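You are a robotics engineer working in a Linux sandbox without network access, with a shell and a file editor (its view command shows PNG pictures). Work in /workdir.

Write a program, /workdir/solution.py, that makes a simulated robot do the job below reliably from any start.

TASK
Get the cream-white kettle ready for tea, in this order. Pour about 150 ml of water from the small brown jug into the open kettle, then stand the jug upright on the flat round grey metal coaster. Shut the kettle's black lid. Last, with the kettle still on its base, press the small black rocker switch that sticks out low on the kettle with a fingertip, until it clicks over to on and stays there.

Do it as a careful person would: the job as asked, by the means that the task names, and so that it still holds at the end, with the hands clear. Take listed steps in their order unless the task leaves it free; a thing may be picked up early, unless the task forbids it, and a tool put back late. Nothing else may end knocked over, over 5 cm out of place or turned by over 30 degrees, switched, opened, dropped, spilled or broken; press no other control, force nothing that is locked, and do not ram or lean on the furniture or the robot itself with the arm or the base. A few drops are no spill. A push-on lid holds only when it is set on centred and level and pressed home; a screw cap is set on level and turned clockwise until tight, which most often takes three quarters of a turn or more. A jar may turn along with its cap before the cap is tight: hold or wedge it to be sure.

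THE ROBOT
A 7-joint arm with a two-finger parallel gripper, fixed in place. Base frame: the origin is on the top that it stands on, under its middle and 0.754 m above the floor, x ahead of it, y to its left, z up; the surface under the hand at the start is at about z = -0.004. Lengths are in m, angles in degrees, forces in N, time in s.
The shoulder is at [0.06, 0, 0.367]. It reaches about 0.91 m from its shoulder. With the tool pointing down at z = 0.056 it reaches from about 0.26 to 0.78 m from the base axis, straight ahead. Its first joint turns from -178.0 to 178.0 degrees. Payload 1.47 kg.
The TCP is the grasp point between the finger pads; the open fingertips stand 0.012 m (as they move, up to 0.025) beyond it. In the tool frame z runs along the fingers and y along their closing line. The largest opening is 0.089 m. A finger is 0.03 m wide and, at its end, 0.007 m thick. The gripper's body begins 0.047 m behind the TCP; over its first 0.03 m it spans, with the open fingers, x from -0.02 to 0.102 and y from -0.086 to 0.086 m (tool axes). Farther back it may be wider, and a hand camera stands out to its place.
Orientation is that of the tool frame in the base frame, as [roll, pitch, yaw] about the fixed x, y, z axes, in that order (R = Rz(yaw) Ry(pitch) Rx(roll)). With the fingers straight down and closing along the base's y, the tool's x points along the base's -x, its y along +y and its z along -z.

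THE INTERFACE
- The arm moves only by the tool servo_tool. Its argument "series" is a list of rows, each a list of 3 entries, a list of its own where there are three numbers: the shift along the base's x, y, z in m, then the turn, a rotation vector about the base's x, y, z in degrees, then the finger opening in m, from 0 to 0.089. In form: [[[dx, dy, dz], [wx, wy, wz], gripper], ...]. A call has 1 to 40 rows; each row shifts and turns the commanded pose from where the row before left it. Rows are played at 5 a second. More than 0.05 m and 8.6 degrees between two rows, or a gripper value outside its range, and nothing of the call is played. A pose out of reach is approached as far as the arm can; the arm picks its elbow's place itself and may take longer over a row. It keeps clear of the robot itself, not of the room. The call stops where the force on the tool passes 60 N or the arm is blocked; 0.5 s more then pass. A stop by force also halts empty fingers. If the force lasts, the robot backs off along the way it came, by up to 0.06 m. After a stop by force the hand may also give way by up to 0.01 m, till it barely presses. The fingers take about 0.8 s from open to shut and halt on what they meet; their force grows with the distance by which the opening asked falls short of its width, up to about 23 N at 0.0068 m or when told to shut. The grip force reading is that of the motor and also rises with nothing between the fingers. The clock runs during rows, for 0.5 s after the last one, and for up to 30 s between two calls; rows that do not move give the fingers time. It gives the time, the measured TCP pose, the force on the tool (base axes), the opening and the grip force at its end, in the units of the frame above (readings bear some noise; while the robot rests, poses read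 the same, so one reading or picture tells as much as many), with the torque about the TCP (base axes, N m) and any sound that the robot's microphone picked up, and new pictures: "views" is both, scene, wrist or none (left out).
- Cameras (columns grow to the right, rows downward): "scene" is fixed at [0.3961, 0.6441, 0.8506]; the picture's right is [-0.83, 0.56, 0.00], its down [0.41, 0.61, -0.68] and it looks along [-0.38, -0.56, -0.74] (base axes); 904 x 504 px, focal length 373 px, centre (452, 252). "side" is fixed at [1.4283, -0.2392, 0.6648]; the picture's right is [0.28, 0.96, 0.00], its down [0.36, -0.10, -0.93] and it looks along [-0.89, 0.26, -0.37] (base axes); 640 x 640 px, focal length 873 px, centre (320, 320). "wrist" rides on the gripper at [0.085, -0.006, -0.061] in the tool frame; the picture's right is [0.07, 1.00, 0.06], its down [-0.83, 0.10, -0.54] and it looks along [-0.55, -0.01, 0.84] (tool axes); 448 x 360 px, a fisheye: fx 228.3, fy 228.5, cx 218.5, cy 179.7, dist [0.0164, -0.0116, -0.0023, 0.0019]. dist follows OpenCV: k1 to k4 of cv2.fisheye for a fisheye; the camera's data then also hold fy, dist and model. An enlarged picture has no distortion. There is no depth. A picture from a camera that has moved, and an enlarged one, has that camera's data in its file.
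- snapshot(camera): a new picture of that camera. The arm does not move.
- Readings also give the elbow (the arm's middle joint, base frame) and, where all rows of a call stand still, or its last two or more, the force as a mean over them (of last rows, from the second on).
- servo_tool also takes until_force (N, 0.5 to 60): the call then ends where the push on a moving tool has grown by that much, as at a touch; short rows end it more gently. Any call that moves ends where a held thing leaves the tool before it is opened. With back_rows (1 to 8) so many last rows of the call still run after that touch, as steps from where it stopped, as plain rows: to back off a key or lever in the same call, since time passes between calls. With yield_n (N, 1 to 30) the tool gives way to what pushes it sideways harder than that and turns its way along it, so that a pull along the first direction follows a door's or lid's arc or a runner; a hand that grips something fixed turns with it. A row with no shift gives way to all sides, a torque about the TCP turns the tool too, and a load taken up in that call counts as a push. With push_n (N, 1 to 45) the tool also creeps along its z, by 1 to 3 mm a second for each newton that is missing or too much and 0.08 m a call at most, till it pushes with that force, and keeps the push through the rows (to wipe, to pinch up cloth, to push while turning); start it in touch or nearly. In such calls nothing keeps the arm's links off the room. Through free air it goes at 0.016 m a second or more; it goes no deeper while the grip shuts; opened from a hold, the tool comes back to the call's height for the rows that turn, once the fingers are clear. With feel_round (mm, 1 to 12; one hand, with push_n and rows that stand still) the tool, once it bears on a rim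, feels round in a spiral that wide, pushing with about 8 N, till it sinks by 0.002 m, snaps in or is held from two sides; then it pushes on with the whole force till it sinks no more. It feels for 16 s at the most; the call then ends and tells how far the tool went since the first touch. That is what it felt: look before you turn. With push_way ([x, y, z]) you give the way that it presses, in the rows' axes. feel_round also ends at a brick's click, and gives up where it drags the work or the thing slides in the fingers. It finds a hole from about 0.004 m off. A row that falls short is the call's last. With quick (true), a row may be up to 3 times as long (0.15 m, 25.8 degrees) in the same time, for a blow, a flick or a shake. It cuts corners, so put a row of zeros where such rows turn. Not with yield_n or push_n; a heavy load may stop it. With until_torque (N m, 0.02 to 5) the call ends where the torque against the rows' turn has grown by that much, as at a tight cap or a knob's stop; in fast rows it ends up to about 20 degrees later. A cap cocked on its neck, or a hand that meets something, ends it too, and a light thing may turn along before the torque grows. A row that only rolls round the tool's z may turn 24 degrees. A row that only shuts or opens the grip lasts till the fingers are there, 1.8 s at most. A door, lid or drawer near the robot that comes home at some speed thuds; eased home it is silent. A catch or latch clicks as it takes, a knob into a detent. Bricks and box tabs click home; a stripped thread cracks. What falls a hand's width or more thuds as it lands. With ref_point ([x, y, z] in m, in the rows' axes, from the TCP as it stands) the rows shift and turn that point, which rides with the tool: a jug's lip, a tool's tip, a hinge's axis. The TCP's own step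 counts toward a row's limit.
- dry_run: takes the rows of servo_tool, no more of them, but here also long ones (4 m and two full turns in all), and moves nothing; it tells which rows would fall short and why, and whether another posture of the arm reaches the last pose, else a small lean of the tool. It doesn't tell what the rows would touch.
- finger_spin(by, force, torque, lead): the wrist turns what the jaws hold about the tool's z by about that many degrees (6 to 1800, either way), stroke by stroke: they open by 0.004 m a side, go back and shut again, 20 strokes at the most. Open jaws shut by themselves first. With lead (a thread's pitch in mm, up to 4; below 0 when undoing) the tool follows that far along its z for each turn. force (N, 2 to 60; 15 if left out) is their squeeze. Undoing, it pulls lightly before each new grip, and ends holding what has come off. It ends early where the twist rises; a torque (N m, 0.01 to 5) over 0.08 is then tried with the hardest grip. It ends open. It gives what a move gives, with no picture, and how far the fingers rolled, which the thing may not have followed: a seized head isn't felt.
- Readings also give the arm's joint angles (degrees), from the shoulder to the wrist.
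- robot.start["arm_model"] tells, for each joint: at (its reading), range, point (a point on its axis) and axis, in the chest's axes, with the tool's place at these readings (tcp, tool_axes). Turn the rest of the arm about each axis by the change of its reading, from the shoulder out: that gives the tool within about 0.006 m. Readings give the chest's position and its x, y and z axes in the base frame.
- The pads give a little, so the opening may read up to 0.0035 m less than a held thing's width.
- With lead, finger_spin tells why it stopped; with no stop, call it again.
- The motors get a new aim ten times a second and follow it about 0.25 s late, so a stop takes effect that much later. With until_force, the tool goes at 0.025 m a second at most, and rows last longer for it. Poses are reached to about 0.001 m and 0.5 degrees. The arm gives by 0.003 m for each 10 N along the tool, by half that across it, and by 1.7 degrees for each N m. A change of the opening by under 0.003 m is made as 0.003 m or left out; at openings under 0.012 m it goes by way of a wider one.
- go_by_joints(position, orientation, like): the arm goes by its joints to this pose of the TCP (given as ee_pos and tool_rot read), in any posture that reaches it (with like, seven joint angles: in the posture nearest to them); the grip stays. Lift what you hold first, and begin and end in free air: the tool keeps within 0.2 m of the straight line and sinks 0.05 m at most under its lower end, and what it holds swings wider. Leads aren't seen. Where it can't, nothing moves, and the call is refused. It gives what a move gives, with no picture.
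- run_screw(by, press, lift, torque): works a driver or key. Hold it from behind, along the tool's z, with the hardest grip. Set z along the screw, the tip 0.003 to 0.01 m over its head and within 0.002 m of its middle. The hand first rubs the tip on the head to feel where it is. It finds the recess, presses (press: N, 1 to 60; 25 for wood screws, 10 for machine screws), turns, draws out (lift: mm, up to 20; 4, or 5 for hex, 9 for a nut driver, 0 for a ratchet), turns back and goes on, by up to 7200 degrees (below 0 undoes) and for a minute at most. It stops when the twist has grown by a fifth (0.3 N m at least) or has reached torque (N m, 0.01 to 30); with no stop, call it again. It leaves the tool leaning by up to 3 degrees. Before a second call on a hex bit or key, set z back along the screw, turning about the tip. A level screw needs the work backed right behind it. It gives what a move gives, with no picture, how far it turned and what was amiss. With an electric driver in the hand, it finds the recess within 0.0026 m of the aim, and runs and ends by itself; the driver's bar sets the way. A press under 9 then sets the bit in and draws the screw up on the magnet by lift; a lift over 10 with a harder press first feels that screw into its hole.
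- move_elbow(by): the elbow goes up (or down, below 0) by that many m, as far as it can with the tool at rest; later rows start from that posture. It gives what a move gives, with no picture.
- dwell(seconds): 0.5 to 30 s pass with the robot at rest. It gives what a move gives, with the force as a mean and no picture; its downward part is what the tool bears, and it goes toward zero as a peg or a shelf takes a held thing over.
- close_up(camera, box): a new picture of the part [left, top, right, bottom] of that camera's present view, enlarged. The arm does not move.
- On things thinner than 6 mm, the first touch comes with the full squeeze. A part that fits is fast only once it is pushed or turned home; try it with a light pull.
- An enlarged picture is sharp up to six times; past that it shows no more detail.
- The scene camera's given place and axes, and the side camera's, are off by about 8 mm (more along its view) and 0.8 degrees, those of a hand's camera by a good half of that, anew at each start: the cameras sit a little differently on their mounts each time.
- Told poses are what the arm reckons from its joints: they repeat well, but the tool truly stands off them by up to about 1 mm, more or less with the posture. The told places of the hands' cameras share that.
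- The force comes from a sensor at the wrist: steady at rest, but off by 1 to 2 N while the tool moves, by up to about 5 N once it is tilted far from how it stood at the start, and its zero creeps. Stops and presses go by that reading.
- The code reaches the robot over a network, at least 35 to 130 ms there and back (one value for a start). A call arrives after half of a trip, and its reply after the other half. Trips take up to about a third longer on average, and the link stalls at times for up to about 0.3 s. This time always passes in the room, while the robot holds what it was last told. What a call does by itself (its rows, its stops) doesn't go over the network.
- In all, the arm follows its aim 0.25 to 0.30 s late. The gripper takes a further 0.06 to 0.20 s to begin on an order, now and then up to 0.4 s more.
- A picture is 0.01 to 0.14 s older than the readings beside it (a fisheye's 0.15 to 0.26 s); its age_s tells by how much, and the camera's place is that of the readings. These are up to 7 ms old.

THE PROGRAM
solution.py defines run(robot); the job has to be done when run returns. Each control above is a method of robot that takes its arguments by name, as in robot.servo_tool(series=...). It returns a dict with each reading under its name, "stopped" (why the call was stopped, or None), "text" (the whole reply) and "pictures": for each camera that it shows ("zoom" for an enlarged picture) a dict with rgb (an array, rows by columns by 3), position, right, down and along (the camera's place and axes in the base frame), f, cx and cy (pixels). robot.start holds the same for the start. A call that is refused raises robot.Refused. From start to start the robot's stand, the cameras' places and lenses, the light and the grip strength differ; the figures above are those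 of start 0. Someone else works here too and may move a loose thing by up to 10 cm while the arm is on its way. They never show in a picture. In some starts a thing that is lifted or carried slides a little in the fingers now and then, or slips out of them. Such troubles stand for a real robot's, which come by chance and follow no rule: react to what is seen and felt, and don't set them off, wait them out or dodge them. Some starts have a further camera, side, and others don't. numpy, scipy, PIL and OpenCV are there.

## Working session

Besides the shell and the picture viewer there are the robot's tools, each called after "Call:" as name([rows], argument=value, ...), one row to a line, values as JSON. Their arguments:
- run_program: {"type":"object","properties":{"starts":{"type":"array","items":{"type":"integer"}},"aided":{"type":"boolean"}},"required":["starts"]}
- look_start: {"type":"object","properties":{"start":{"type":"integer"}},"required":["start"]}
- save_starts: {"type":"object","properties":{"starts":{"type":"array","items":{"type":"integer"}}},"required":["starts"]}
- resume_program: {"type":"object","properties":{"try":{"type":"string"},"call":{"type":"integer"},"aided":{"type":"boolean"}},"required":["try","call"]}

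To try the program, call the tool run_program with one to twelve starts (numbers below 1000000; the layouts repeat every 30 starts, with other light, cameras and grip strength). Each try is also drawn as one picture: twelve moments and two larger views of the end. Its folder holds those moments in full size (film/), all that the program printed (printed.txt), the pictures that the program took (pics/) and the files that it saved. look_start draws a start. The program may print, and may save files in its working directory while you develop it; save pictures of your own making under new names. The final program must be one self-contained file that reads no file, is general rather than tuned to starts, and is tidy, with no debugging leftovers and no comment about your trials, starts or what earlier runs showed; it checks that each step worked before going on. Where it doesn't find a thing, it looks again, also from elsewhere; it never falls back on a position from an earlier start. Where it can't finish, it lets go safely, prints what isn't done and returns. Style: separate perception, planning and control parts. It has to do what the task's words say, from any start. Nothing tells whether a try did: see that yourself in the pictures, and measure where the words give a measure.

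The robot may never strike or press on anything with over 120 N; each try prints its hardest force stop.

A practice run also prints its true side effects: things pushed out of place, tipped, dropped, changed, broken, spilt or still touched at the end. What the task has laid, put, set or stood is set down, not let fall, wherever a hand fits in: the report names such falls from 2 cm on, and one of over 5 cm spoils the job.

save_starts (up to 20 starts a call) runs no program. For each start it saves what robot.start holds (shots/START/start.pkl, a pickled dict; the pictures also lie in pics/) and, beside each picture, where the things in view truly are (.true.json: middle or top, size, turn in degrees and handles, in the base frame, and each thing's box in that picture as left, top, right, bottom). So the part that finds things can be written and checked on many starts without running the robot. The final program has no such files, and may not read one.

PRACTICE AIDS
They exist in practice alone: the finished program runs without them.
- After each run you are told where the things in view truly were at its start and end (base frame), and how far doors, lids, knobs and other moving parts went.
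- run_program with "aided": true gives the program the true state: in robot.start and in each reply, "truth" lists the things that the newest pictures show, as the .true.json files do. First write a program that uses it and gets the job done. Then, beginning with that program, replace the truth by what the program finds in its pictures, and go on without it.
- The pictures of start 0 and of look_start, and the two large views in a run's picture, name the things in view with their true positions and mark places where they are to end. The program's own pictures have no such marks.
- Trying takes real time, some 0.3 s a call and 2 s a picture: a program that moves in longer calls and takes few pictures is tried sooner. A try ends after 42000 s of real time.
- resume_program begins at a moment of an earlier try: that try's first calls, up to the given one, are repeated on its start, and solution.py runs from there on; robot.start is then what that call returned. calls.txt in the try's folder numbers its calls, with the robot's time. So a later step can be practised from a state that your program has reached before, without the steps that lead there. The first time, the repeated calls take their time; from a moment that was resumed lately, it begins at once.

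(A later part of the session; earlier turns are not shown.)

```bash
cd /workdir; mkdir -p dev; cat > dev/common.py <<'E'
import pickle, json, numpy as np, glob
def load(s):
    st=pickle.load(open(f'/workdir/shots/{s}/start.pkl','rb'))
    T={}
    for f in glob.glob(f'/workdir/shots/{s}/pics/*.true.json'):
        for t in json.load(open(f))['things']:
            T.setdefault(t['name'],t)
    return st,T
E
cat > dev/tab.py <<'E'
from common import *
for s in range(40):
    st,T=load(s)
    j,k,c,l,w=[T.get(n) for n in('stoneware jug','kettle','coaster','kettle lid','kettle switch')]
    print(s,list(st['pictures']),st['ee_pos'],st['tool_rot'],st['chest position'],[n for n in T if n not in('stoneware jug','kettle','coaster','kettle lid','kettle switch')])
    print('   jug',j['centre'],j['size'],j['yaw'],j['foot_top_z'],j.get('handles'))
    print('   ket',k['centre'],k['size'],k['yaw'],k['foot_top_z'],k['handles'],'coaster',c['centre'],c['size'])
    print('   lid',l['centre'],l['handles'],l['pivot'],l['axis'],l['now'],l['shut_open'])
    if w: print('   sw ',w['centre'],w['handles'],w['pivot'],w['axis'],w['now'],w['shut_open'])
    p=st['pictures']['scene']; print('   cam',p['position'],p['along'],p['f'],p['rgb'].shape)
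E
cd dev; python3 tab.py
```

```text
0 ['scene', 'wrist', 'side'] [0.3434, -0.1504, 0.538] [-179.9, 0.1, 179.8] [-0.0, 0.0, 0.367] ['vinegar bottle cap', 'mint cordial bottle cap']
   jug [0.536, 0.195, 0.052] [0.135, 0.098, 0.111] 175.0 [-0.004, 0.107] None
   ket [0.322, 0.132, 0.11] [0.219, 0.156, 0.196] 175.0 [0.011, 0.209] [[0.228, 0.14, 0.125]] coaster [0.563, -0.029, -0.002] [0.1, 0.1, 0.004]
   lid [0.299, 0.133, 0.269] [[0.278, 0.135, 0.288]] [0.291, 0.134, 0.211] [-0.09, -1.0, 0.0] 81.8 [0.0, 82.0]
   sw  [0.307, 0.23, 0.035] [[0.305, 0.235, 0.039]] [0.324, 0.195, 0.035] [-0.91, -0.42, -0.01] 0.0 [0.0, 14.0]
   cam [0.3961 0.6441 0.8506] [-0.3763 -0.5616 -0.7369] 373.4 (504, 904, 3)
1 ['scene', 'wrist', 'side'] [-0.1651, -0.384, 0.4676] [180.0, 0.0, 180.0] [0.0001, -0.0002, 0.3669] ['vinegar bottle cap', 'mint cordial bottle cap', 'vinegar bottle']
   jug [0.245, -0.434, 0.052] [0.135, 0.098, 0.111] 117.0 [-0.003, 0.108] None
   ket [0.038, -0.317, 0.111] [0.219, 0.156, 0.196] 134.0 [0.013, 0.209] [[-0.026, -0.249, 0.126]] coaster [0.095, -0.588, -0.001] [0.1, 0.1, 0.004]
   lid [0.023, -0.302, 0.269] [[0.009, -0.286, 0.289]] [0.018, -0.295, 0.212] [-0.72, -0.69, 0.0] 81.8 [0.0, 82.0]
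   sw  [0.091, -0.233, 0.035] [[0.093, -0.228, 0.039]] [0.08, -0.271, 0.035] [-0.96, 0.28, 0.0] 0.0 [0.0, 14.0]
   cam [ 0.3957 -0.6435  0.6923] [-0.411   0.6241 -0.6645] 327.0 (504, 904, 3)
2 ['scene', 'wrist', 'side'] [0.2169, -0.4076, 0.4556] [180.0, 0.0, 179.9] [0.0001, -0.0002, 0.367] []
   jug [0.401, -0.332, 0.047] [0.135, 0.098, 0.111] 156.0 [-0.009, 0.102] None
   ket [0.147, -0.242, 0.105] [0.219, 0.156, 0.196] 138.0 [0.007, 0.203] [[0.077, -0.18, 0.12]] coaster [0.258, -0.49, -0.007] [0.1, 0.1, 0.004]
   lid [0.13, -0.228, 0.263] [[0.115, -0.214, 0.283]] [0.124, -0.222, 0.206] [-0.66, -0.75, 0.0] 81.8 [0.0, 82.0]
   sw  [0.193, -0.154, 0.029] [[0.194, -0.149, 0.033]] [0.185, -0.193, 0.029] [-0.98, 0.2, 0.0] 0.0 [0.0, 14.0]
   cam [0.3966 0.491  0.6893] [-0.3248 -0.8602 -0.3932] 353.6 (504, 904, 3)
3 ['scene', 'wrist', 'side'] [0.2682, -0.301, 0.4693] [180.0, 0.0, 180.0] [0.0, 0.0001, 0.3669] []
   jug [0.259, -0.44, 0.053] [0.135, 0.098, 0.111] 149.0 [-0.002, 0.109] None
   ket [0.056, -0.339, 0.112] [0.219, 0.156, 0.196] 129.0 [0.013, 0.211] [[-0.003, -0.267, 0.127]] coaster [0.154, -0.607, 0.0] [0.1, 0.1, 0.004]
   lid [0.041, -0.322, 0.27] [[0.027, -0.305, 0.29]] [0.036, -0.315, 0.213] [-0.77, -0.63, 0.0] 82.0 [0.0, 82.0]
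   sw  [0.116, -0.26, 0.036] [[0.118, -0.255, 0.04]] [0.102, -0.296, 0.036] [-0.93, 0.35, -0.01] 0.0 [0.0, 14.0]
   cam [ 0.3956 -0.6474  0.8511] [-0.4215  0.2464 -0.8727] 332.4 (504, 904, 3)
4 ['scene', 'wrist', 'side'] [0.4485, -0.2215, 0.4514] [179.9, -0.1, -180.0] [0.0, 0.0001, 0.3669] []
   jug [0.493, -0.143, 0.049] [0.135, 0.098, 0.111] 176.0 [-0.007, 0.104] None
   ket [0.278, -0.207, 0.107] [0.219, 0.156, 0.196] 178.0 [0.008, 0.206] [[0.185, -0.203, 0.122]] coaster [0.508, -0.339, -0.005] [0.1, 0.1, 0.004]
   lid [0.255, -0.206, 0.266] [[0.234, -0.205, 0.285]] [0.247, -0.206, 0.208] [-0.04, -1.0, 0.0] 82.0 [0.0, 82.0]
   sw  [0.258, -0.11, 0.031] [[0.256, -0.105, 0.035]] [0.277, -0.144, 0.031] [-0.89, -0.46, -0.01] 0.0 [0.0, 14.0]
   cam [0.4007 0.4924 0.8481] [ 0.0648 -0.7299 -0.6805] 374.3 (504, 904, 3)
5 ['scene', 'wrist', 'side'] [0.3797, 0.0962, 0.4916] [179.9, 0.1, -179.5] [0.0001, -0.0, 0.367] ['vinegar bottle cap']
   jug [0.554, 0.257, 0.055] [0.135, 0.098, 0.111] 172.0 [-0.001, 0.11] None
   ket [0.336, 0.157, 0.113] [0.219, 0.156, 0.196] -176.0 [0.015, 0.211] [[0.242, 0.15, 0.128]] coaster [0.575, 0.034, 0.001] [0.1, 0.1, 0.004]
   lid [0.314, 0.155, 0.272] [[0.293, 0.154, 0.291]] [0.306, 0.155, 0.214] [0.07, -1.0, 0.0] 81.8 [0.0, 82.0]
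   sw  [0.305, 0.252, 0.037] [[0.302, 0.256, 0.041]] [0.327, 0.22, 0.037] [-0.83, -0.56, 0.0] 0.0 [0.0, 14.0]
   cam [0.2258 0.4952 0.6942] [ 0.5498 -0.4603 -0.6971] 361.4 (504, 904, 3)
6 ['scene', 'wrist', 'side'] [0.2985, 0.1167, 0.5022] [179.9, 0.0, 180.0] [0.0, -0.0001, 0.3669] []
   jug [0.549, 0.104, 0.046] [0.135, 0.098, 0.111] 171.0 [-0.01, 0.101] None
   ket [0.337, 0.058, 0.104] [0.219, 0.156, 0.196] 177.0 [0.006, 0.202] [[0.244, 0.063, 0.119]] coaster [0.556, -0.063, -0.008] [0.1, 0.1, 0.004]
   lid [0.316, 0.059, 0.263] [[0.295, 0.06, 0.282]] [0.307, 0.06, 0.205] [-0.05, -1.0, 0.0] 81.8 [0.0, 82.0]
   sw  [0.318, 0.156, 0.028] [[0.316, 0.16, 0.032]] [0.336, 0.121, 0.028] [-0.89, -0.45, 0.0] 0.0 [0.0, 14.0]
   cam [0.3959 0.4978 0.8431] [-0.3929 -0.2115 -0.8949] 394.6 (504, 904, 3)
7 ['scene', 'wrist', 'side'] [0.3046, 0.3993, 0.5295] [180.0, 0.0, -180.0] [-0.0, 0.0, 0.3669] []
   jug [0.545, 0.201, 0.053] [0.135, 0.098, 0.111] -174.0 [-0.003, 0.108] None
   ket [0.335, 0.094, 0.111] [0.219, 0.156, 0.196] -178.0 [0.012, 0.211] [[0.241, 0.09, 0.126]] coaster [0.576, -0.006, -0.001] [0.1, 0.1, 0.004]
   lid [0.312, 0.093, 0.27] [[0.291, 0.093, 0.289]] [0.304, 0.093, 0.212] [0.04, -1.0, 0.0] 81.8 [0.0, 82.0]
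   sw  [0.307, 0.189, 0.035] [[0.305, 0.194, 0.039]] [0.328, 0.156, 0.035] [-0.85, -0.53, 0.0] 0.0 [0.0, 14.0]
   cam [0.216  0.6427 0.693 ] [-0.3835 -0.6932 -0.6102] 283.0 (504, 904, 3)
8 ['scene', 'wrist', 'side'] [0.3607, -0.1656, 0.457] [179.9, 0.0, -180.0] [0.0002, 0.0001, 0.3671] ['vinegar bottle cap', 'mint cordial bottle cap', 'vinegar bottle', 'mint cordial bottle']
   jug [0.582, 0.185, 0.048] [0.135, 0.098, 0.111] 168.0 [-0.008, 0.103] None
   ket [0.346, 0.127, 0.106] [0.219, 0.156, 0.196] -177.0 [0.008, 0.204] [[0.252, 0.122, 0.122]] coaster [0.594, 0.041, -0.006] [0.1, 0.1, 0.004]
   lid [0.324, 0.125, 0.265] [[0.303, 0.125, 0.284]] [0.316, 0.125, 0.207] [0.05, -1.0, 0.0] 82.0 [0.0, 82.0]
   sw  [0.317, 0.222, 0.03] [[0.315, 0.226, 0.034]] [0.338, 0.189, 0.03] [-0.84, -0.54, 0.0] 0.0 [0.0, 14.0]
   cam [0.4033 0.6421 0.6886] [ 0.3176 -0.7581 -0.5696] 405.5 (504, 904, 3)
9 ['scene', 'wrist', 'side'] [0.3989, 0.2345, 0.5023] [-180.0, -0.1, -179.9] [0.0, -0.0001, 0.367] ['vinegar bottle cap']
   jug [0.392, 0.477, 0.049] [0.135, 0.098, 0.111] -157.0 [-0.006, 0.105] None
   ket [0.257, 0.258, 0.108] [0.219, 0.156, 0.196] -144.0 [0.01, 0.206] [[0.181, 0.202, 0.123]] coaster [0.519, 0.32, -0.004] [0.1, 0.1, 0.004]
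   lid [0.24, 0.244, 0.266] [[0.223, 0.232, 0.286]] [0.233, 0.24, 0.209] [0.59, -0.81, 0.0] 81.8 [0.0, 82.0]
   sw  [0.181, 0.321, 0.032] [[0.176, 0.323, 0.036]] [0.217, 0.306, 0.032] [-0.41, -0.91, 0.0] 0.0 [0.0, 14.0]
   cam [0.2233 0.4987 0.8461] [ 0.3071 -0.119  -0.9442] 377.0 (504, 904, 3)
10 ['scene', 'wrist', 'side'] [0.3869, 0.2495, 0.4971] [-180.0, 0.0, 180.0] [-0.0, -0.0001, 0.3669] []
   jug [0.571, 0.268, 0.052] [0.135, 0.098, 0.111] -167.0 [-0.003, 0.108] None
   ket [0.333, 0.157, 0.111] [0.219, 0.156, 0.196] -170.0 [0.013, 0.209] [[0.241, 0.14, 0.126]] coaster [0.591, 0.077, -0.001] [0.1, 0.1, 0.004]
   lid [0.311, 0.152, 0.269] [[0.291, 0.149, 0.289]] [0.303, 0.151, 0.212] [0.17, -0.98, 0.0] 81.8 [0.0, 82.0]
   sw  [0.292, 0.247, 0.035] [[0.289, 0.251, 0.039]] [0.317, 0.217, 0.035] [-0.77, -0.64, 0.0] 0.0 [0.0, 14.0]
   cam [0.2263 0.496  0.6918] [ 0.596  -0.3893 -0.7023] 327.5 (504, 904, 3)
11 ['scene', 'wrist', 'side'] [0.2415, -0.4364, 0.4957] [-180.0, 0.0, 180.0] [-0.0, -0.0001, 0.367] ['mint cordial bottle cap', 'vinegar bottle cap']
   jug [0.328, -0.004, 0.055] [0.135, 0.098, 0.111] -144.0 [-0.001, 0.11] None
   ket [0.24, -0.224, 0.114] [0.219, 0.156, 0.196] -139.0 [0.015, 0.213] [[0.169, -0.286, 0.129]] coaster [0.481, -0.118, 0.001] [0.1, 0.1, 0.004]
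   lid [0.223, -0.238, 0.272] [[0.207, -0.251, 0.292]] [0.217, -0.243, 0.215] [0.65, -0.76, 0.01] 81.7 [0.0, 82.0]
   sw  [0.159, -0.168, 0.037] [[0.154, -0.166, 0.041]] [0.196, -0.181, 0.037] [-0.33, -0.94, 0.01] 0.0 [0.0, 14.0]
   cam [0.3973 0.6415 0.6959] [-0.2618 -0.8135 -0.5193] 385.8 (504, 904, 3)
12 ['scene', 'wrist', 'side'] [0.3704, 0.0267, 0.5307] [180.0, 0.1, -179.8] [0.0, -0.0, 0.367] ['vinegar bottle cap']
   jug [0.543, 0.174, 0.049] [0.135, 0.098, 0.111] -168.0 [-0.007, 0.104] None
   ket [0.33, 0.094, 0.107] [0.219, 0.156, 0.196] 180.0 [0.009, 0.206] [[0.236, 0.095, 0.122]] coaster [0.592, -0.021, -0.005] [0.1, 0.1, 0.004]
   lid [0.308, 0.094, 0.266] [[0.286, 0.094, 0.285]] [0.3, 0.094, 0.208] [-0.01, -1.0, 0.0] 82.0 [0.0, 82.0]
   sw  [0.306, 0.191, 0.032] [[0.304, 0.195, 0.036]] [0.326, 0.157, 0.032] [-0.87, -0.49, 0.0] 0.0 [0.0, 14.0]
   cam [0.3977 0.6416 0.6897] [-0.2191 -0.799  -0.5599] 398.2 (504, 904, 3)
13 ['scene', 'wrist', 'side'] [0.107, -0.449, 0.4974] [180.0, 0.0, -179.9] [0.0002, -0.0, 0.367] ['vinegar bottle cap', 'mint cordial bottle cap']
   jug [0.387, -0.324, 0.047] [0.135, 0.098, 0.111] 131.0 [-0.009, 0.102] None
   ket [0.169, -0.236, 0.105] [0.219, 0.156, 0.196] 135.0 [0.007, 0.203] [[0.102, -0.169, 0.12]] coaster [0.296, -0.499, -0.007] [0.1, 0.1, 0.004]
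   lid [0.153, -0.221, 0.263] [[0.138, -0.205, 0.283]] [0.147, -0.214, 0.206] [-0.71, -0.71, 0.0] 81.8 [0.0, 82.0]
   sw  [0.22, -0.15, 0.029] [[0.221, -0.146, 0.033]] [0.21, -0.188, 0.029] [-0.97, 0.26, 0.0] 0.0 [0.0, 14.0]
   cam [ 0.3981 -0.494   0.845 ] [-0.182   0.579  -0.7947] 278.1 (504, 904, 3)
14 ['scene', 'wrist', 'side'] [0.3852, -0.0726, 0.4924] [-179.9, 0.0, -179.7] [-0.0001, 0.0, 0.367] ['vinegar bottle cap', 'mint cordial bottle cap', 'vinegar bottle']
   jug [0.549, 0.264, 0.055] [0.135, 0.098, 0.111] -161.0 [-0.001, 0.11] None
   ket [0.34, 0.154, 0.113] [0.219, 0.156, 0.196] -174.0 [0.015, 0.211] [[0.246, 0.145, 0.128]] coaster [0.595, 0.038, 0.001] [0.1, 0.1, 0.004]
   lid [0.318, 0.151, 0.272] [[0.297, 0.15, 0.291]] [0.31, 0.151, 0.214] [0.1, -1.0, 0.0] 81.8 [0.0, 82.0]
   sw  [0.306, 0.248, 0.037] [[0.303, 0.252, 0.041]] [0.329, 0.216, 0.037] [-0.81, -0.58, 0.0] 0.0 [0.0, 14.0]
   cam [0.4031 0.4931 0.6942] [ 0.3006 -0.6576 -0.6908] 338.9 (504, 904, 3)
15 ['scene', 'wrist', 'side'] [0.367, -0.0494, 0.4731] [-179.9, 0.0, 179.9] [0.0001, -0.0, 0.3672] ['vinegar bottle cap', 'mint cordial bottle cap', 'vinegar bottle']
   jug [0.537, 0.272, 0.049] [0.135, 0.098, 0.111] 174.0 [-0.006, 0.104] None
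   ket [0.311, 0.16, 0.107] [0.219, 0.156, 0.196] 178.0 [0.009, 0.205] [[0.218, 0.163, 0.123]] coaster [0.587, 0.064, -0.004] [0.1, 0.1, 0.004]
   lid [0.29, 0.16, 0.266] [[0.269, 0.162, 0.285]] [0.281, 0.161, 0.208] [-0.03, -1.0, 0.0] 81.8 [0.0, 82.0]
   sw  [0.29, 0.258, 0.031] [[0.288, 0.262, 0.035]] [0.309, 0.223, 0.031] [-0.88, -0.47, 0.0] 0.0 [0.0, 14.0]
   cam [0.2203 0.6416 0.6895] [ 0.0266 -0.8073 -0.5895] 393.0 (504, 904, 3)
16 ['scene', 'wrist', 'side'] [0.3597, -0.1469, 0.4985] [179.9, 0.1, 180.0] [0.0001, -0.0, 0.3671] ['vinegar bottle cap', 'mint cordial bottle cap', 'vinegar bottle']
   jug [0.564, 0.19, 0.049] [0.135, 0.098, 0.111] -176.0 [-0.006, 0.104] None
   ket [0.35, 0.121, 0.107] [0.219, 0.156, 0.196] 175.0 [0.009, 0.205] [[0.257, 0.13, 0.123]] coaster [0.615, -0.011, -0.004] [0.1, 0.1, 0.004]
   lid [0.329, 0.122, 0.266] [[0.308, 0.125, 0.285]] [0.32, 0.124, 0.208] [-0.09, -1.0, 0.0] 81.8 [0.0, 82.0]
   sw  [0.336, 0.219, 0.031] [[0.334, 0.224, 0.035]] [0.352, 0.184, 0.031] [-0.91, -0.41, 0.0] 0.0 [0.0, 14.0]
   cam [0.2269 0.6442 0.6903] [ 0.658  -0.5474 -0.5171] 332.7 (504, 904, 3)
17 ['scene', 'wrist', 'side'] [0.3014, 0.1099, 0.4759] [179.9, 0.1, 180.0] [0.0002, -0.0, 0.3668] []
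   jug [0.584, 0.145, 0.055] [0.135, 0.098, 0.111] -173.0 [-0.001, 0.11] None
   ket [0.354, 0.075, 0.113] [0.219, 0.156, 0.196] -179.0 [0.015, 0.211] [[0.261, 0.074, 0.128]] coaster [0.6, -0.002, 0.001] [0.1, 0.1, 0.004]
   lid [0.333, 0.074, 0.272] [[0.312, 0.075, 0.291]] [0.324, 0.075, 0.214] [0.01, -1.0, 0.0] 81.8 [0.0, 82.0]
   sw  [0.329, 0.171, 0.037] [[0.326, 0.176, 0.041]] [0.349, 0.138, 0.037] [-0.86, -0.51, 0.0] 0.0 [0.0, 14.0]
   cam [ 0.2277 -0.6444  0.6972] [ 0.7385  0.5285 -0.4186] 313.7 (504, 904, 3)
18 ['scene', 'wrist', 'side'] [0.4006, 0.2669, 0.4576] [180.0, 0.0, -180.0] [-0.0001, 0.0001, 0.3671] []
   jug [0.589, 0.218, 0.05] [0.135, 0.098, 0.111] 172.0 [-0.006, 0.105] None
   ket [0.344, 0.141, 0.108] [0.219, 0.156, 0.196] -176.0 [0.01, 0.206] [[0.251, 0.135, 0.123]] coaster [0.622, 0.04, -0.004] [0.1, 0.1, 0.004]
   lid [0.323, 0.139, 0.266] [[0.302, 0.138, 0.286]] [0.314, 0.139, 0.209] [0.06, -1.0, 0.0] 81.8 [0.0, 82.0]
   sw  [0.314, 0.236, 0.032] [[0.311, 0.24, 0.036]] [0.336, 0.203, 0.032] [-0.83, -0.55, 0.0] 0.0 [0.0, 14.0]
   cam [0.226  0.6485 0.8479] [ 0.5781 -0.1451 -0.803 ] 391.9 (504, 904, 3)
19 ['scene', 'wrist', 'side'] [0.3639, 0.0343, 0.4886] [-180.0, 0.0, -180.0] [-0.0, 0.0, 0.367] []
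   jug [0.341, 0.037, 0.051] [0.135, 0.098, 0.111] -139.0 [-0.005, 0.106] None
   ket [0.261, -0.205, 0.109] [0.219, 0.156, 0.196] -130.0 [0.011, 0.208] [[0.201, -0.277, 0.125]] coaster [0.505, -0.112, -0.003] [0.1, 0.1, 0.004]
   lid [0.247, -0.221, 0.268] [[0.233, -0.237, 0.287]] [0.242, -0.228, 0.21] [0.77, -0.64, 0.0] 81.8 [0.0, 82.0]
   sw  [0.171, -0.161, 0.033] [[0.166, -0.161, 0.037]] [0.21, -0.168, 0.033] [-0.17, -0.99, 0.0] 0.0 [0.0, 14.0]
   cam [ 0.0488 -0.6427  0.8502] [-0.116   0.6976 -0.707 ] 401.0 (504, 904, 3)
20 ['scene', 'wrist', 'side'] [0.2937, 0.4462, 0.4716] [-180.0, 0.0, 179.9] [0.0002, -0.0001, 0.367] []
   jug [0.365, 0.455, 0.053] [0.135, 0.098, 0.111] -133.0 [-0.003, 0.108] None
   ket [0.254, 0.26, 0.111] [0.219, 0.156, 0.196] -137.0 [0.013, 0.21] [[0.186, 0.196, 0.126]] coaster [0.525, 0.363, -0.001] [0.1, 0.1, 0.004]
   lid [0.238, 0.245, 0.27] [[0.222, 0.231, 0.289]] [0.232, 0.24, 0.212] [0.69, -0.73, 0.0] 82.0 [0.0, 82.0]
   sw  [0.171, 0.314, 0.035] [[0.166, 0.316, 0.039]] [0.209, 0.303, 0.035] [-0.29, -0.96, 0.0] 0.0 [0.0, 14.0]
   cam [0.0493 0.6422 0.6925] [-0.0678 -0.7402 -0.669 ] 270.2 (504, 904, 3)
21 ['scene', 'wrist', 'side'] [0.4053, -0.2833, 0.464] [-180.0, 0.0, -180.0] [-0.0, 0.0001, 0.3671] []
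   jug [0.482, -0.108, 0.046] [0.135, 0.098, 0.111] 162.0 [-0.01, 0.101] None
   ket [0.251, -0.195, 0.104] [0.219, 0.156, 0.196] 173.0 [0.006, 0.202] [[0.158, -0.184, 0.119]] coaster [0.514, -0.334, -0.008] [0.1, 0.1, 0.004]
   lid [0.229, -0.193, 0.262] [[0.208, -0.19, 0.282]] [0.221, -0.191, 0.205] [-0.12, -0.99, 0.0] 81.8 [0.0, 82.0]
   sw  [0.238, -0.096, 0.028] [[0.236, -0.091, 0.032]] [0.254, -0.132, 0.028] [-0.92, -0.39, 0.0] 0.0 [0.0, 14.0]
   cam [0.3958 0.494  0.8449] [-0.405  -0.5755 -0.7105] 327.6 (504, 904, 3)
22 ['scene', 'wrist', 'side'] [0.3199, -0.0166, 0.5001] [180.0, 0.0, -180.0] [-0.0, -0.0, 0.367] ['vinegar bottle cap', 'mint cordial bottle cap']
   jug [0.56, 0.173, 0.05] [0.135, 0.098, 0.111] -170.0 [-0.005, 0.106] None
   ket [0.329, 0.095, 0.109] [0.219, 0.156, 0.196] -176.0 [0.01, 0.208] [[0.236, 0.088, 0.124]] coaster [0.589, 0.013, -0.003] [0.1, 0.1, 0.004]
   lid [0.306, 0.093, 0.267] [[0.285, 0.092, 0.287]] [0.298, 0.093, 0.21] [0.07, -1.0, 0.0] 82.0 [0.0, 82.0]
   sw  [0.299, 0.189, 0.033] [[0.296, 0.193, 0.037]] [0.321, 0.157, 0.033] [-0.83, -0.56, 0.0] 0.0 [0.0, 14.0]
   cam [0.4039 0.4927 0.6906] [ 0.3721 -0.6936 -0.6168] 335.0 (504, 904, 3)
23 ['scene', 'wrist', 'side'] [0.3771, 0.1063, 0.4828] [180.0, 0.1, 179.9] [-0.0001, 0.0001, 0.3671] []
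   jug [0.608, 0.202, 0.051] [0.135, 0.098, 0.111] 162.0 [-0.005, 0.106] None
   ket [0.365, 0.12, 0.11] [0.219, 0.156, 0.196] 177.0 [0.011, 0.209] [[0.272, 0.125, 0.124]] coaster [0.581, -0.011, -0.003] [0.1, 0.1, 0.004]
   lid [0.342, 0.121, 0.268] [[0.321, 0.123, 0.287]] [0.335, 0.122, 0.21] [-0.06, -1.0, 0.0] 81.7 [0.0, 82.0]
   sw  [0.347, 0.218, 0.033] [[0.345, 0.222, 0.037]] [0.365, 0.183, 0.034] [-0.89, -0.45, -0.01] 0.0 [0.0, 14.0]
   cam [0.4033 0.6446 0.8492] [ 0.3162 -0.5105 -0.7996] 402.5 (504, 904, 3)
24 ['scene', 'wrist', 'side'] [0.3199, -0.0083, 0.5441] [179.9, -0.1, 180.0] [0.0001, 0.0, 0.367] ['vinegar bottle cap']
   jug [0.595, 0.184, 0.053] [0.135, 0.098, 0.111] -169.0 [-0.002, 0.108] None
   ket [0.353, 0.067, 0.112] [0.219, 0.156, 0.196] -178.0 [0.013, 0.21] [[0.259, 0.064, 0.127]] coaster [0.603, -0.024, 0.0] [0.1, 0.1, 0.004]
   lid [0.331, 0.066, 0.27] [[0.31, 0.066, 0.289]] [0.323, 0.066, 0.212] [0.03, -1.0, 0.0] 82.0 [0.0, 82.0]
   sw  [0.326, 0.163, 0.036] [[0.323, 0.167, 0.04]] [0.346, 0.13, 0.036] [-0.85, -0.52, 0.0] 0.0 [0.0, 14.0]
   cam [0.2254 0.4934 0.6936] [ 0.522  -0.6263 -0.579 ] 376.6 (504, 904, 3)
25 ['scene', 'wrist', 'side'] [0.1935, 0.3148, 0.5194] [-180.0, -0.1, -180.0] [0.0001, -0.0001, 0.3668] []
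   jug [0.567, 0.239, 0.052] [0.135, 0.098, 0.111] -168.0 [-0.003, 0.108] None
   ket [0.344, 0.129, 0.111] [0.219, 0.156, 0.196] -174.0 [0.013, 0.209] [[0.25, 0.12, 0.126]] coaster [0.579, 0.042, -0.001] [0.1, 0.1, 0.004]
   lid [0.322, 0.126, 0.269] [[0.301, 0.125, 0.289]] [0.314, 0.126, 0.212] [0.1, -1.0, 0.0] 81.8 [0.0, 82.0]
   sw  [0.31, 0.223, 0.035] [[0.307, 0.227, 0.039]] [0.333, 0.191, 0.035] [-0.81, -0.58, 0.0] 0.0 [0.0, 14.0]
   cam [0.4016 0.6428 0.8517] [ 0.1527 -0.6881 -0.7093] 308.5 (504, 904, 3)
26 ['scene', 'wrist', 'side'] [0.254, -0.2961, 0.5117] [-179.9, 0.1, 179.9] [0.0, -0.0, 0.367] ['vinegar bottle cap']
   jug [0.335, 0.032, 0.055] [0.135, 0.098, 0.111] -150.0 [-0.001, 0.11] None
   ket [0.241, -0.198, 0.113] [0.219, 0.156, 0.196] -136.0 [0.015, 0.211] [[0.173, -0.262, 0.128]] coaster [0.49, -0.101, 0.001] [0.1, 0.1, 0.004]
   lid [0.226, -0.213, 0.272] [[0.21, -0.227, 0.291]] [0.219, -0.218, 0.214] [0.69, -0.72, 0.0] 81.8 [0.0, 82.0]
   sw  [0.157, -0.144, 0.037] [[0.153, -0.143, 0.041]] [0.195, -0.155, 0.037] [-0.29, -0.96, 0.0] 0.0 [0.0, 14.0]
   cam [0.3936 0.4941 0.6958] [-0.6129 -0.5657 -0.5516] 341.9 (504, 904, 3)
27 ['scene', 'wrist', 'side'] [0.3565, 0.1759, 0.4528] [-180.0, -0.2, 179.9] [0.0001, -0.0, 0.3669] ['vinegar bottle cap', 'mint cordial bottle cap']
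   jug [0.344, 0.481, 0.046] [0.135, 0.098, 0.111] -140.0 [-0.009, 0.101] None
   ket [0.239, 0.26, 0.105] [0.219, 0.156, 0.196] -140.0 [0.006, 0.204] [[0.167, 0.2, 0.119]] coaster [0.51, 0.306, -0.007] [0.1, 0.1, 0.004]
   lid [0.221, 0.245, 0.263] [[0.205, 0.232, 0.282]] [0.215, 0.24, 0.205] [0.64, -0.77, 0.0] 81.9 [0.0, 82.0]
   sw  [0.159, 0.319, 0.029] [[0.154, 0.321, 0.033]] [0.196, 0.306, 0.029] [-0.35, -0.94, -0.01] 0.0 [0.0, 14.0]
   cam [0.0551 0.6479 0.8439] [ 0.4866 -0.1993 -0.8506] 350.5 (504, 904, 3)
28 ['scene', 'wrist', 'side'] [0.3947, -0.1717, 0.4979] [-180.0, 0.0, -179.9] [0.0, 0.0001, 0.3671] []
   jug [0.458, -0.16, 0.048] [0.135, 0.098, 0.111] 166.0 [-0.007, 0.104] None
   ket [0.239, -0.214, 0.107] [0.219, 0.156, 0.196] -180.0 [0.009, 0.205] [[0.145, -0.214, 0.122]] coaster [0.488, -0.334, -0.005] [0.1, 0.1, 0.004]
   lid [0.217, -0.214, 0.265] [[0.196, -0.213, 0.285]] [0.209, -0.213, 0.208] [0.0, -1.0, 0.01] 82.0 [0.0, 82.0]
   sw  [0.214, -0.118, 0.031] [[0.212, -0.113, 0.035]] [0.234, -0.152, 0.031] [-0.87, -0.5, 0.0] 0.0 [0.0, 14.0]
   cam [0.2263 0.4975 0.8469] [ 0.6009 -0.2426 -0.7616] 294.2 (504, 904, 3)
29 ['scene', 'wrist', 'side'] [0.4524, 0.0984, 0.5183] [180.0, 0.0, -180.0] [-0.0001, -0.0002, 0.3669] []
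   jug [0.537, 0.199, 0.048] [0.135, 0.098, 0.111] 164.0 [-0.008, 0.103] None
   ket [0.329, 0.108, 0.106] [0.219, 0.156, 0.196] -177.0 [0.008, 0.204] [[0.236, 0.102, 0.121]] coaster [0.584, -0.028, -0.006] [0.1, 0.1, 0.004]
   lid [0.308, 0.106, 0.264] [[0.287, 0.105, 0.284]] [0.299, 0.106, 0.207] [0.06, -1.0, 0.0] 81.8 [0.0, 82.0]
   sw  [0.3, 0.203, 0.03] [[0.297, 0.207, 0.034]] [0.321, 0.17, 0.03] [-0.84, -0.55, 0.0] 0.0 [0.0, 14.0]
   cam [0.2277 0.4969 0.6879] [ 0.7332 -0.2881 -0.616 ] 270.2 (504, 904, 3)
30 ['scene', 'wrist', 'side'] [0.3052, 0.0965, 0.4849] [-180.0, 0.0, -179.9] [0.0, -0.0, 0.367] ['vinegar bottle cap']
   jug [0.536, 0.196, 0.052] [0.135, 0.098, 0.111] 175.0 [-0.004, 0.107] None
   ket [0.322, 0.132, 0.11] [0.219, 0.156, 0.196] 175.0 [0.011, 0.209] [[0.228, 0.14, 0.125]] coaster [0.563, -0.029, -0.002] [0.1, 0.1, 0.004]
   lid [0.299, 0.133, 0.269] [[0.278, 0.135, 0.288]] [0.291, 0.134, 0.211] [-0.09, -1.0, 0.0] 81.8 [0.0, 82.0]
   sw  [0.307, 0.231, 0.035] [[0.305, 0.235, 0.039]] [0.323, 0.195, 0.035] [-0.91, -0.42, -0.01] 0.0 [0.0, 14.0]
   cam [0.4042 0.644  0.8508] [ 0.4013 -0.5698 -0.7172] 358.8 (504, 904, 3)
31 ['scene', 'wrist', 'side'] [-0.0129, -0.3877, 0.4479] [180.0, 0.0, -180.0] [0.0, 0.0, 0.3668] ['vinegar bottle cap', 'kettle base cord']
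   jug [0.245, -0.434, 0.052] [0.135, 0.098, 0.111] 117.0 [-0.003, 0.108] None
   ket [0.038, -0.317, 0.111] [0.219, 0.156, 0.196] 134.0 [0.013, 0.209] [[-0.026, -0.249, 0.126]] coaster [0.095, -0.588, -0.001] [0.1, 0.1, 0.004]
   lid [0.023, -0.302, 0.269] [[0.009, -0.286, 0.289]] [0.018, -0.295, 0.212] [-0.72, -0.69, 0.0] 81.8 [0.0, 82.0]
   sw  [0.091, -0.233, 0.035] [[0.093, -0.228, 0.039]] [0.08, -0.271, 0.035] [-0.96, 0.28, 0.0] 0.0 [0.0, 14.0]
   cam [ 0.3938 -0.5028  0.6912] [-0.5849 -0.2646 -0.7667] 309.4 (504, 904, 3)
32 ['scene', 'wrist', 'side'] [0.3945, -0.2325, 0.4528] [180.0, -0.1, 180.0] [-0.0, 0.0001, 0.367] []
   jug [0.4, -0.332, 0.047] [0.135, 0.098, 0.111] 156.0 [-0.009, 0.102] None
   ket [0.147, -0.243, 0.105] [0.219, 0.156, 0.196] 138.0 [0.007, 0.203] [[0.077, -0.18, 0.12]] coaster [0.258, -0.49, -0.007] [0.1, 0.1, 0.004]
   lid [0.13, -0.228, 0.263] [[0.115, -0.214, 0.283]] [0.124, -0.223, 0.206] [-0.66, -0.75, 0.0] 81.8 [0.0, 82.0]
   sw  [0.193, -0.154, 0.029] [[0.194, -0.149, 0.033]] [0.185, -0.193, 0.029] [-0.98, 0.2, 0.0] 0.0 [0.0, 14.0]
   cam [ 0.2218 -0.4957  0.844 ] [ 0.1787  0.4097 -0.8945] 347.9 (504, 904, 3)
33 ['scene', 'wrist', 'side'] [-0.0947, -0.4795, 0.4762] [-180.0, 0.0, 180.0] [-0.0, 0.0001, 0.3668] ['vinegar bottle cap', 'mint cordial bottle cap', 'vinegar bottle']
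   jug [0.259, -0.44, 0.053] [0.135, 0.098, 0.111] 149.0 [-0.002, 0.109] None
   ket [0.056, -0.339, 0.112] [0.219, 0.156, 0.196] 129.0 [0.013, 0.211] [[-0.003, -0.267, 0.127]] coaster [0.154, -0.607, 0.0] [0.1, 0.1, 0.004]
   lid [0.041, -0.322, 0.27] [[0.027, -0.305, 0.29]] [0.036, -0.315, 0.213] [-0.77, -0.63, 0.0] 82.0 [0.0, 82.0]
   sw  [0.116, -0.26, 0.036] [[0.118, -0.255, 0.04]] [0.102, -0.296, 0.036] [-0.93, 0.35, -0.01] 0.0 [0.0, 14.0]
   cam [ 0.3939 -0.6474  0.8521] [-0.5804  0.2513 -0.7746] 334.0 (504, 904, 3)
34 ['scene', 'wrist', 'side'] [0.4127, 0.0385, 0.4419] [-180.0, 0.0, 180.0] [-0.0002, -0.0001, 0.3672] []
   jug [0.493, -0.143, 0.049] [0.135, 0.098, 0.111] 176.0 [-0.007, 0.104] None
   ket [0.278, -0.207, 0.107] [0.219, 0.156, 0.196] 178.0 [0.008, 0.206] [[0.185, -0.203, 0.122]] coaster [0.508, -0.339, -0.005] [0.1, 0.1, 0.004]
   lid [0.255, -0.206, 0.266] [[0.234, -0.205, 0.285]] [0.247, -0.206, 0.208] [-0.04, -1.0, 0.0] 82.0 [0.0, 82.0]
   sw  [0.258, -0.11, 0.031] [[0.256, -0.105, 0.035]] [0.277, -0.144, 0.031] [-0.89, -0.46, -0.01] 0.0 [0.0, 14.0]
   cam [0.2255 0.4979 0.8466] [ 0.5262 -0.2074 -0.8247] 319.5 (504, 904, 3)
35 ['scene', 'wrist', 'side'] [0.4317, 0.0917, 0.4762] [180.0, 0.0, 180.0] [0.0, -0.0001, 0.3672] ['vinegar bottle cap']
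   jug [0.554, 0.257, 0.055] [0.135, 0.098, 0.111] 172.0 [-0.001, 0.11] None
   ket [0.336, 0.157, 0.113] [0.219, 0.156, 0.196] -176.0 [0.015, 0.211] [[0.242, 0.15, 0.128]] coaster [0.575, 0.034, 0.001] [0.1, 0.1, 0.004]
   lid [0.314, 0.155, 0.272] [[0.293, 0.154, 0.291]] [0.306, 0.155, 0.214] [0.07, -1.0, 0.0] 81.8 [0.0, 82.0]
   sw  [0.305, 0.252, 0.037] [[0.302, 0.256, 0.041]] [0.327, 0.22, 0.037] [-0.83, -0.56, 0.0] 0.0 [0.0, 14.0]
   cam [0.2201 0.645  0.8523] [ 0.0092 -0.4773 -0.8787] 314.6 (504, 904, 3)
36 ['scene', 'wrist', 'side'] [0.3914, 0.0054, 0.5018] [-179.9, -0.1, 179.8] [-0.0004, 0.0001, 0.3669] ['vinegar bottle cap']
   jug [0.549, 0.104, 0.046] [0.135, 0.098, 0.111] 171.0 [-0.01, 0.101] None
   ket [0.337, 0.058, 0.104] [0.219, 0.156, 0.196] 177.0 [0.006, 0.202] [[0.244, 0.063, 0.119]] coaster [0.556, -0.062, -0.008] [0.1, 0.1, 0.004]
   lid [0.316, 0.059, 0.263] [[0.295, 0.06, 0.282]] [0.307, 0.06, 0.205] [-0.05, -1.0, 0.0] 81.8 [0.0, 82.0]
   sw  [0.318, 0.156, 0.028] [[0.316, 0.16, 0.032]] [0.336, 0.121, 0.028] [-0.89, -0.45, 0.0] 0.0 [0.0, 14.0]
   cam [0.4026 0.4943 0.8441] [ 0.2517 -0.5409 -0.8025] 347.1 (504, 904, 3)
37 ['scene', 'wrist', 'side'] [0.4226, -0.104, 0.4713] [-180.0, 0.0, -180.0] [0.0001, 0.0, 0.3671] ['vinegar bottle cap']
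   jug [0.545, 0.201, 0.053] [0.135, 0.098, 0.111] -174.0 [-0.003, 0.108] None
   ket [0.335, 0.094, 0.111] [0.219, 0.156, 0.196] -178.0 [0.012, 0.211] [[0.241, 0.09, 0.126]] coaster [0.576, -0.006, -0.001] [0.1, 0.1, 0.004]
   lid [0.312, 0.093, 0.27] [[0.291, 0.093, 0.289]] [0.304, 0.093, 0.212] [0.04, -1.0, 0.0] 81.8 [0.0, 82.0]
   sw  [0.307, 0.189, 0.035] [[0.305, 0.194, 0.039]] [0.328, 0.156, 0.035] [-0.85, -0.53, 0.0] 0.0 [0.0, 14.0]
   cam [0.4003 0.4921 0.6925] [ 0.0312 -0.7556 -0.6543] 385.1 (504, 904, 3)
38 ['scene', 'wrist', 'side'] [0.3719, 0.2681, 0.4765] [-180.0, 0.0, 180.0] [-0.0001, -0.0, 0.3669] []
   jug [0.582, 0.185, 0.048] [0.135, 0.098, 0.111] 168.0 [-0.008, 0.103] None
   ket [0.346, 0.127, 0.106] [0.219, 0.156, 0.196] -177.0 [0.008, 0.204] [[0.252, 0.122, 0.122]] coaster [0.594, 0.041, -0.006] [0.1, 0.1, 0.004]
   lid [0.324, 0.125, 0.265] [[0.303, 0.125, 0.284]] [0.316, 0.125, 0.207] [0.05, -1.0, 0.0] 82.0 [0.0, 82.0]
   sw  [0.317, 0.222, 0.03] [[0.315, 0.226, 0.034]] [0.338, 0.189, 0.03] [-0.84, -0.54, 0.0] 0.0 [0.0, 14.0]
   cam [0.2244 0.6485 0.8452] [ 0.4174 -0.1461 -0.8969] 319.1 (504, 904, 3)
39 ['scene', 'wrist', 'side'] [0.3617, 0.0322, 0.4538] [180.0, 0.0, -180.0] [-0.0, -0.0001, 0.3669] ['vinegar bottle cap', 'mint cordial bottle cap', 'vinegar bottle', 'mint cordial bottle']
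   jug [0.392, 0.477, 0.049] [0.135, 0.098, 0.111] -157.0 [-0.006, 0.105] None
   ket [0.257, 0.258, 0.108] [0.219, 0.156, 0.196] -144.0 [0.01, 0.206] [[0.181, 0.202, 0.123]] coaster [0.519, 0.32, -0.004] [0.1, 0.1, 0.004]
   lid [0.24, 0.244, 0.266] [[0.223, 0.232, 0.286]] [0.233, 0.24, 0.209] [0.59, -0.81, 0.0] 81.8 [0.0, 82.0]
   sw  [0.181, 0.321, 0.032] [[0.176, 0.323, 0.036]] [0.217, 0.306, 0.032] [-0.41, -0.91, 0.0] 0.0 [0.0, 14.0]
   cam [0.0564 0.6449 0.6894] [ 0.6132 -0.4852 -0.6234] 415.2 (504, 904, 3)
```

```bash
cd /workdir/dev; cat > mont.py <<'E'
from common import *
import cv2,sys
def mont(ims,cols):
    h=max(i.shape[0] for i in ims); w=max(i.shape[1] for i in ims)
    rows=(len(ims)+cols-1)//cols
    M=np.zeros((rows*h,cols*w,3),np.uint8)
    for n,i in enumerate(ims):
        M[n//cols*h:n//cols*h+i.shape[0],n%cols*w:n%cols*w+i.shape[1]]=i
    return M
if __name__=='__main__':
  for cam,sc,cols,n in(('scene',.7,3,12),('wrist',1,4,12),('side',.6,5,15)):
    for b in range(0,30,n):
        ims=[]
        for s in range(b,b+n):
            st,T=load(s)
            if cam not in st['pictures']: continue
            im=cv2.resize(st['pictures'][cam]['rgb'][...,::-1],None,fx=sc,fy=sc,interpolation=cv2.INTER_AREA)
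            cv2.putText(im,str(s),(5,25),0,.9,(0,255,255),2); ims.append(im)
        cv2.imwrite(f'm_{cam}_{b}.png',mont(ims,cols))
E
python3 mont.py; ls
```

```text
common.py
m_scene_0.png
m_scene_12.png
m_scene_24.png
m_side_0.png
m_side_15.png
m_wrist_0.png
m_wrist_12.png
m_wrist_24.png
mont.py
tab.py
```

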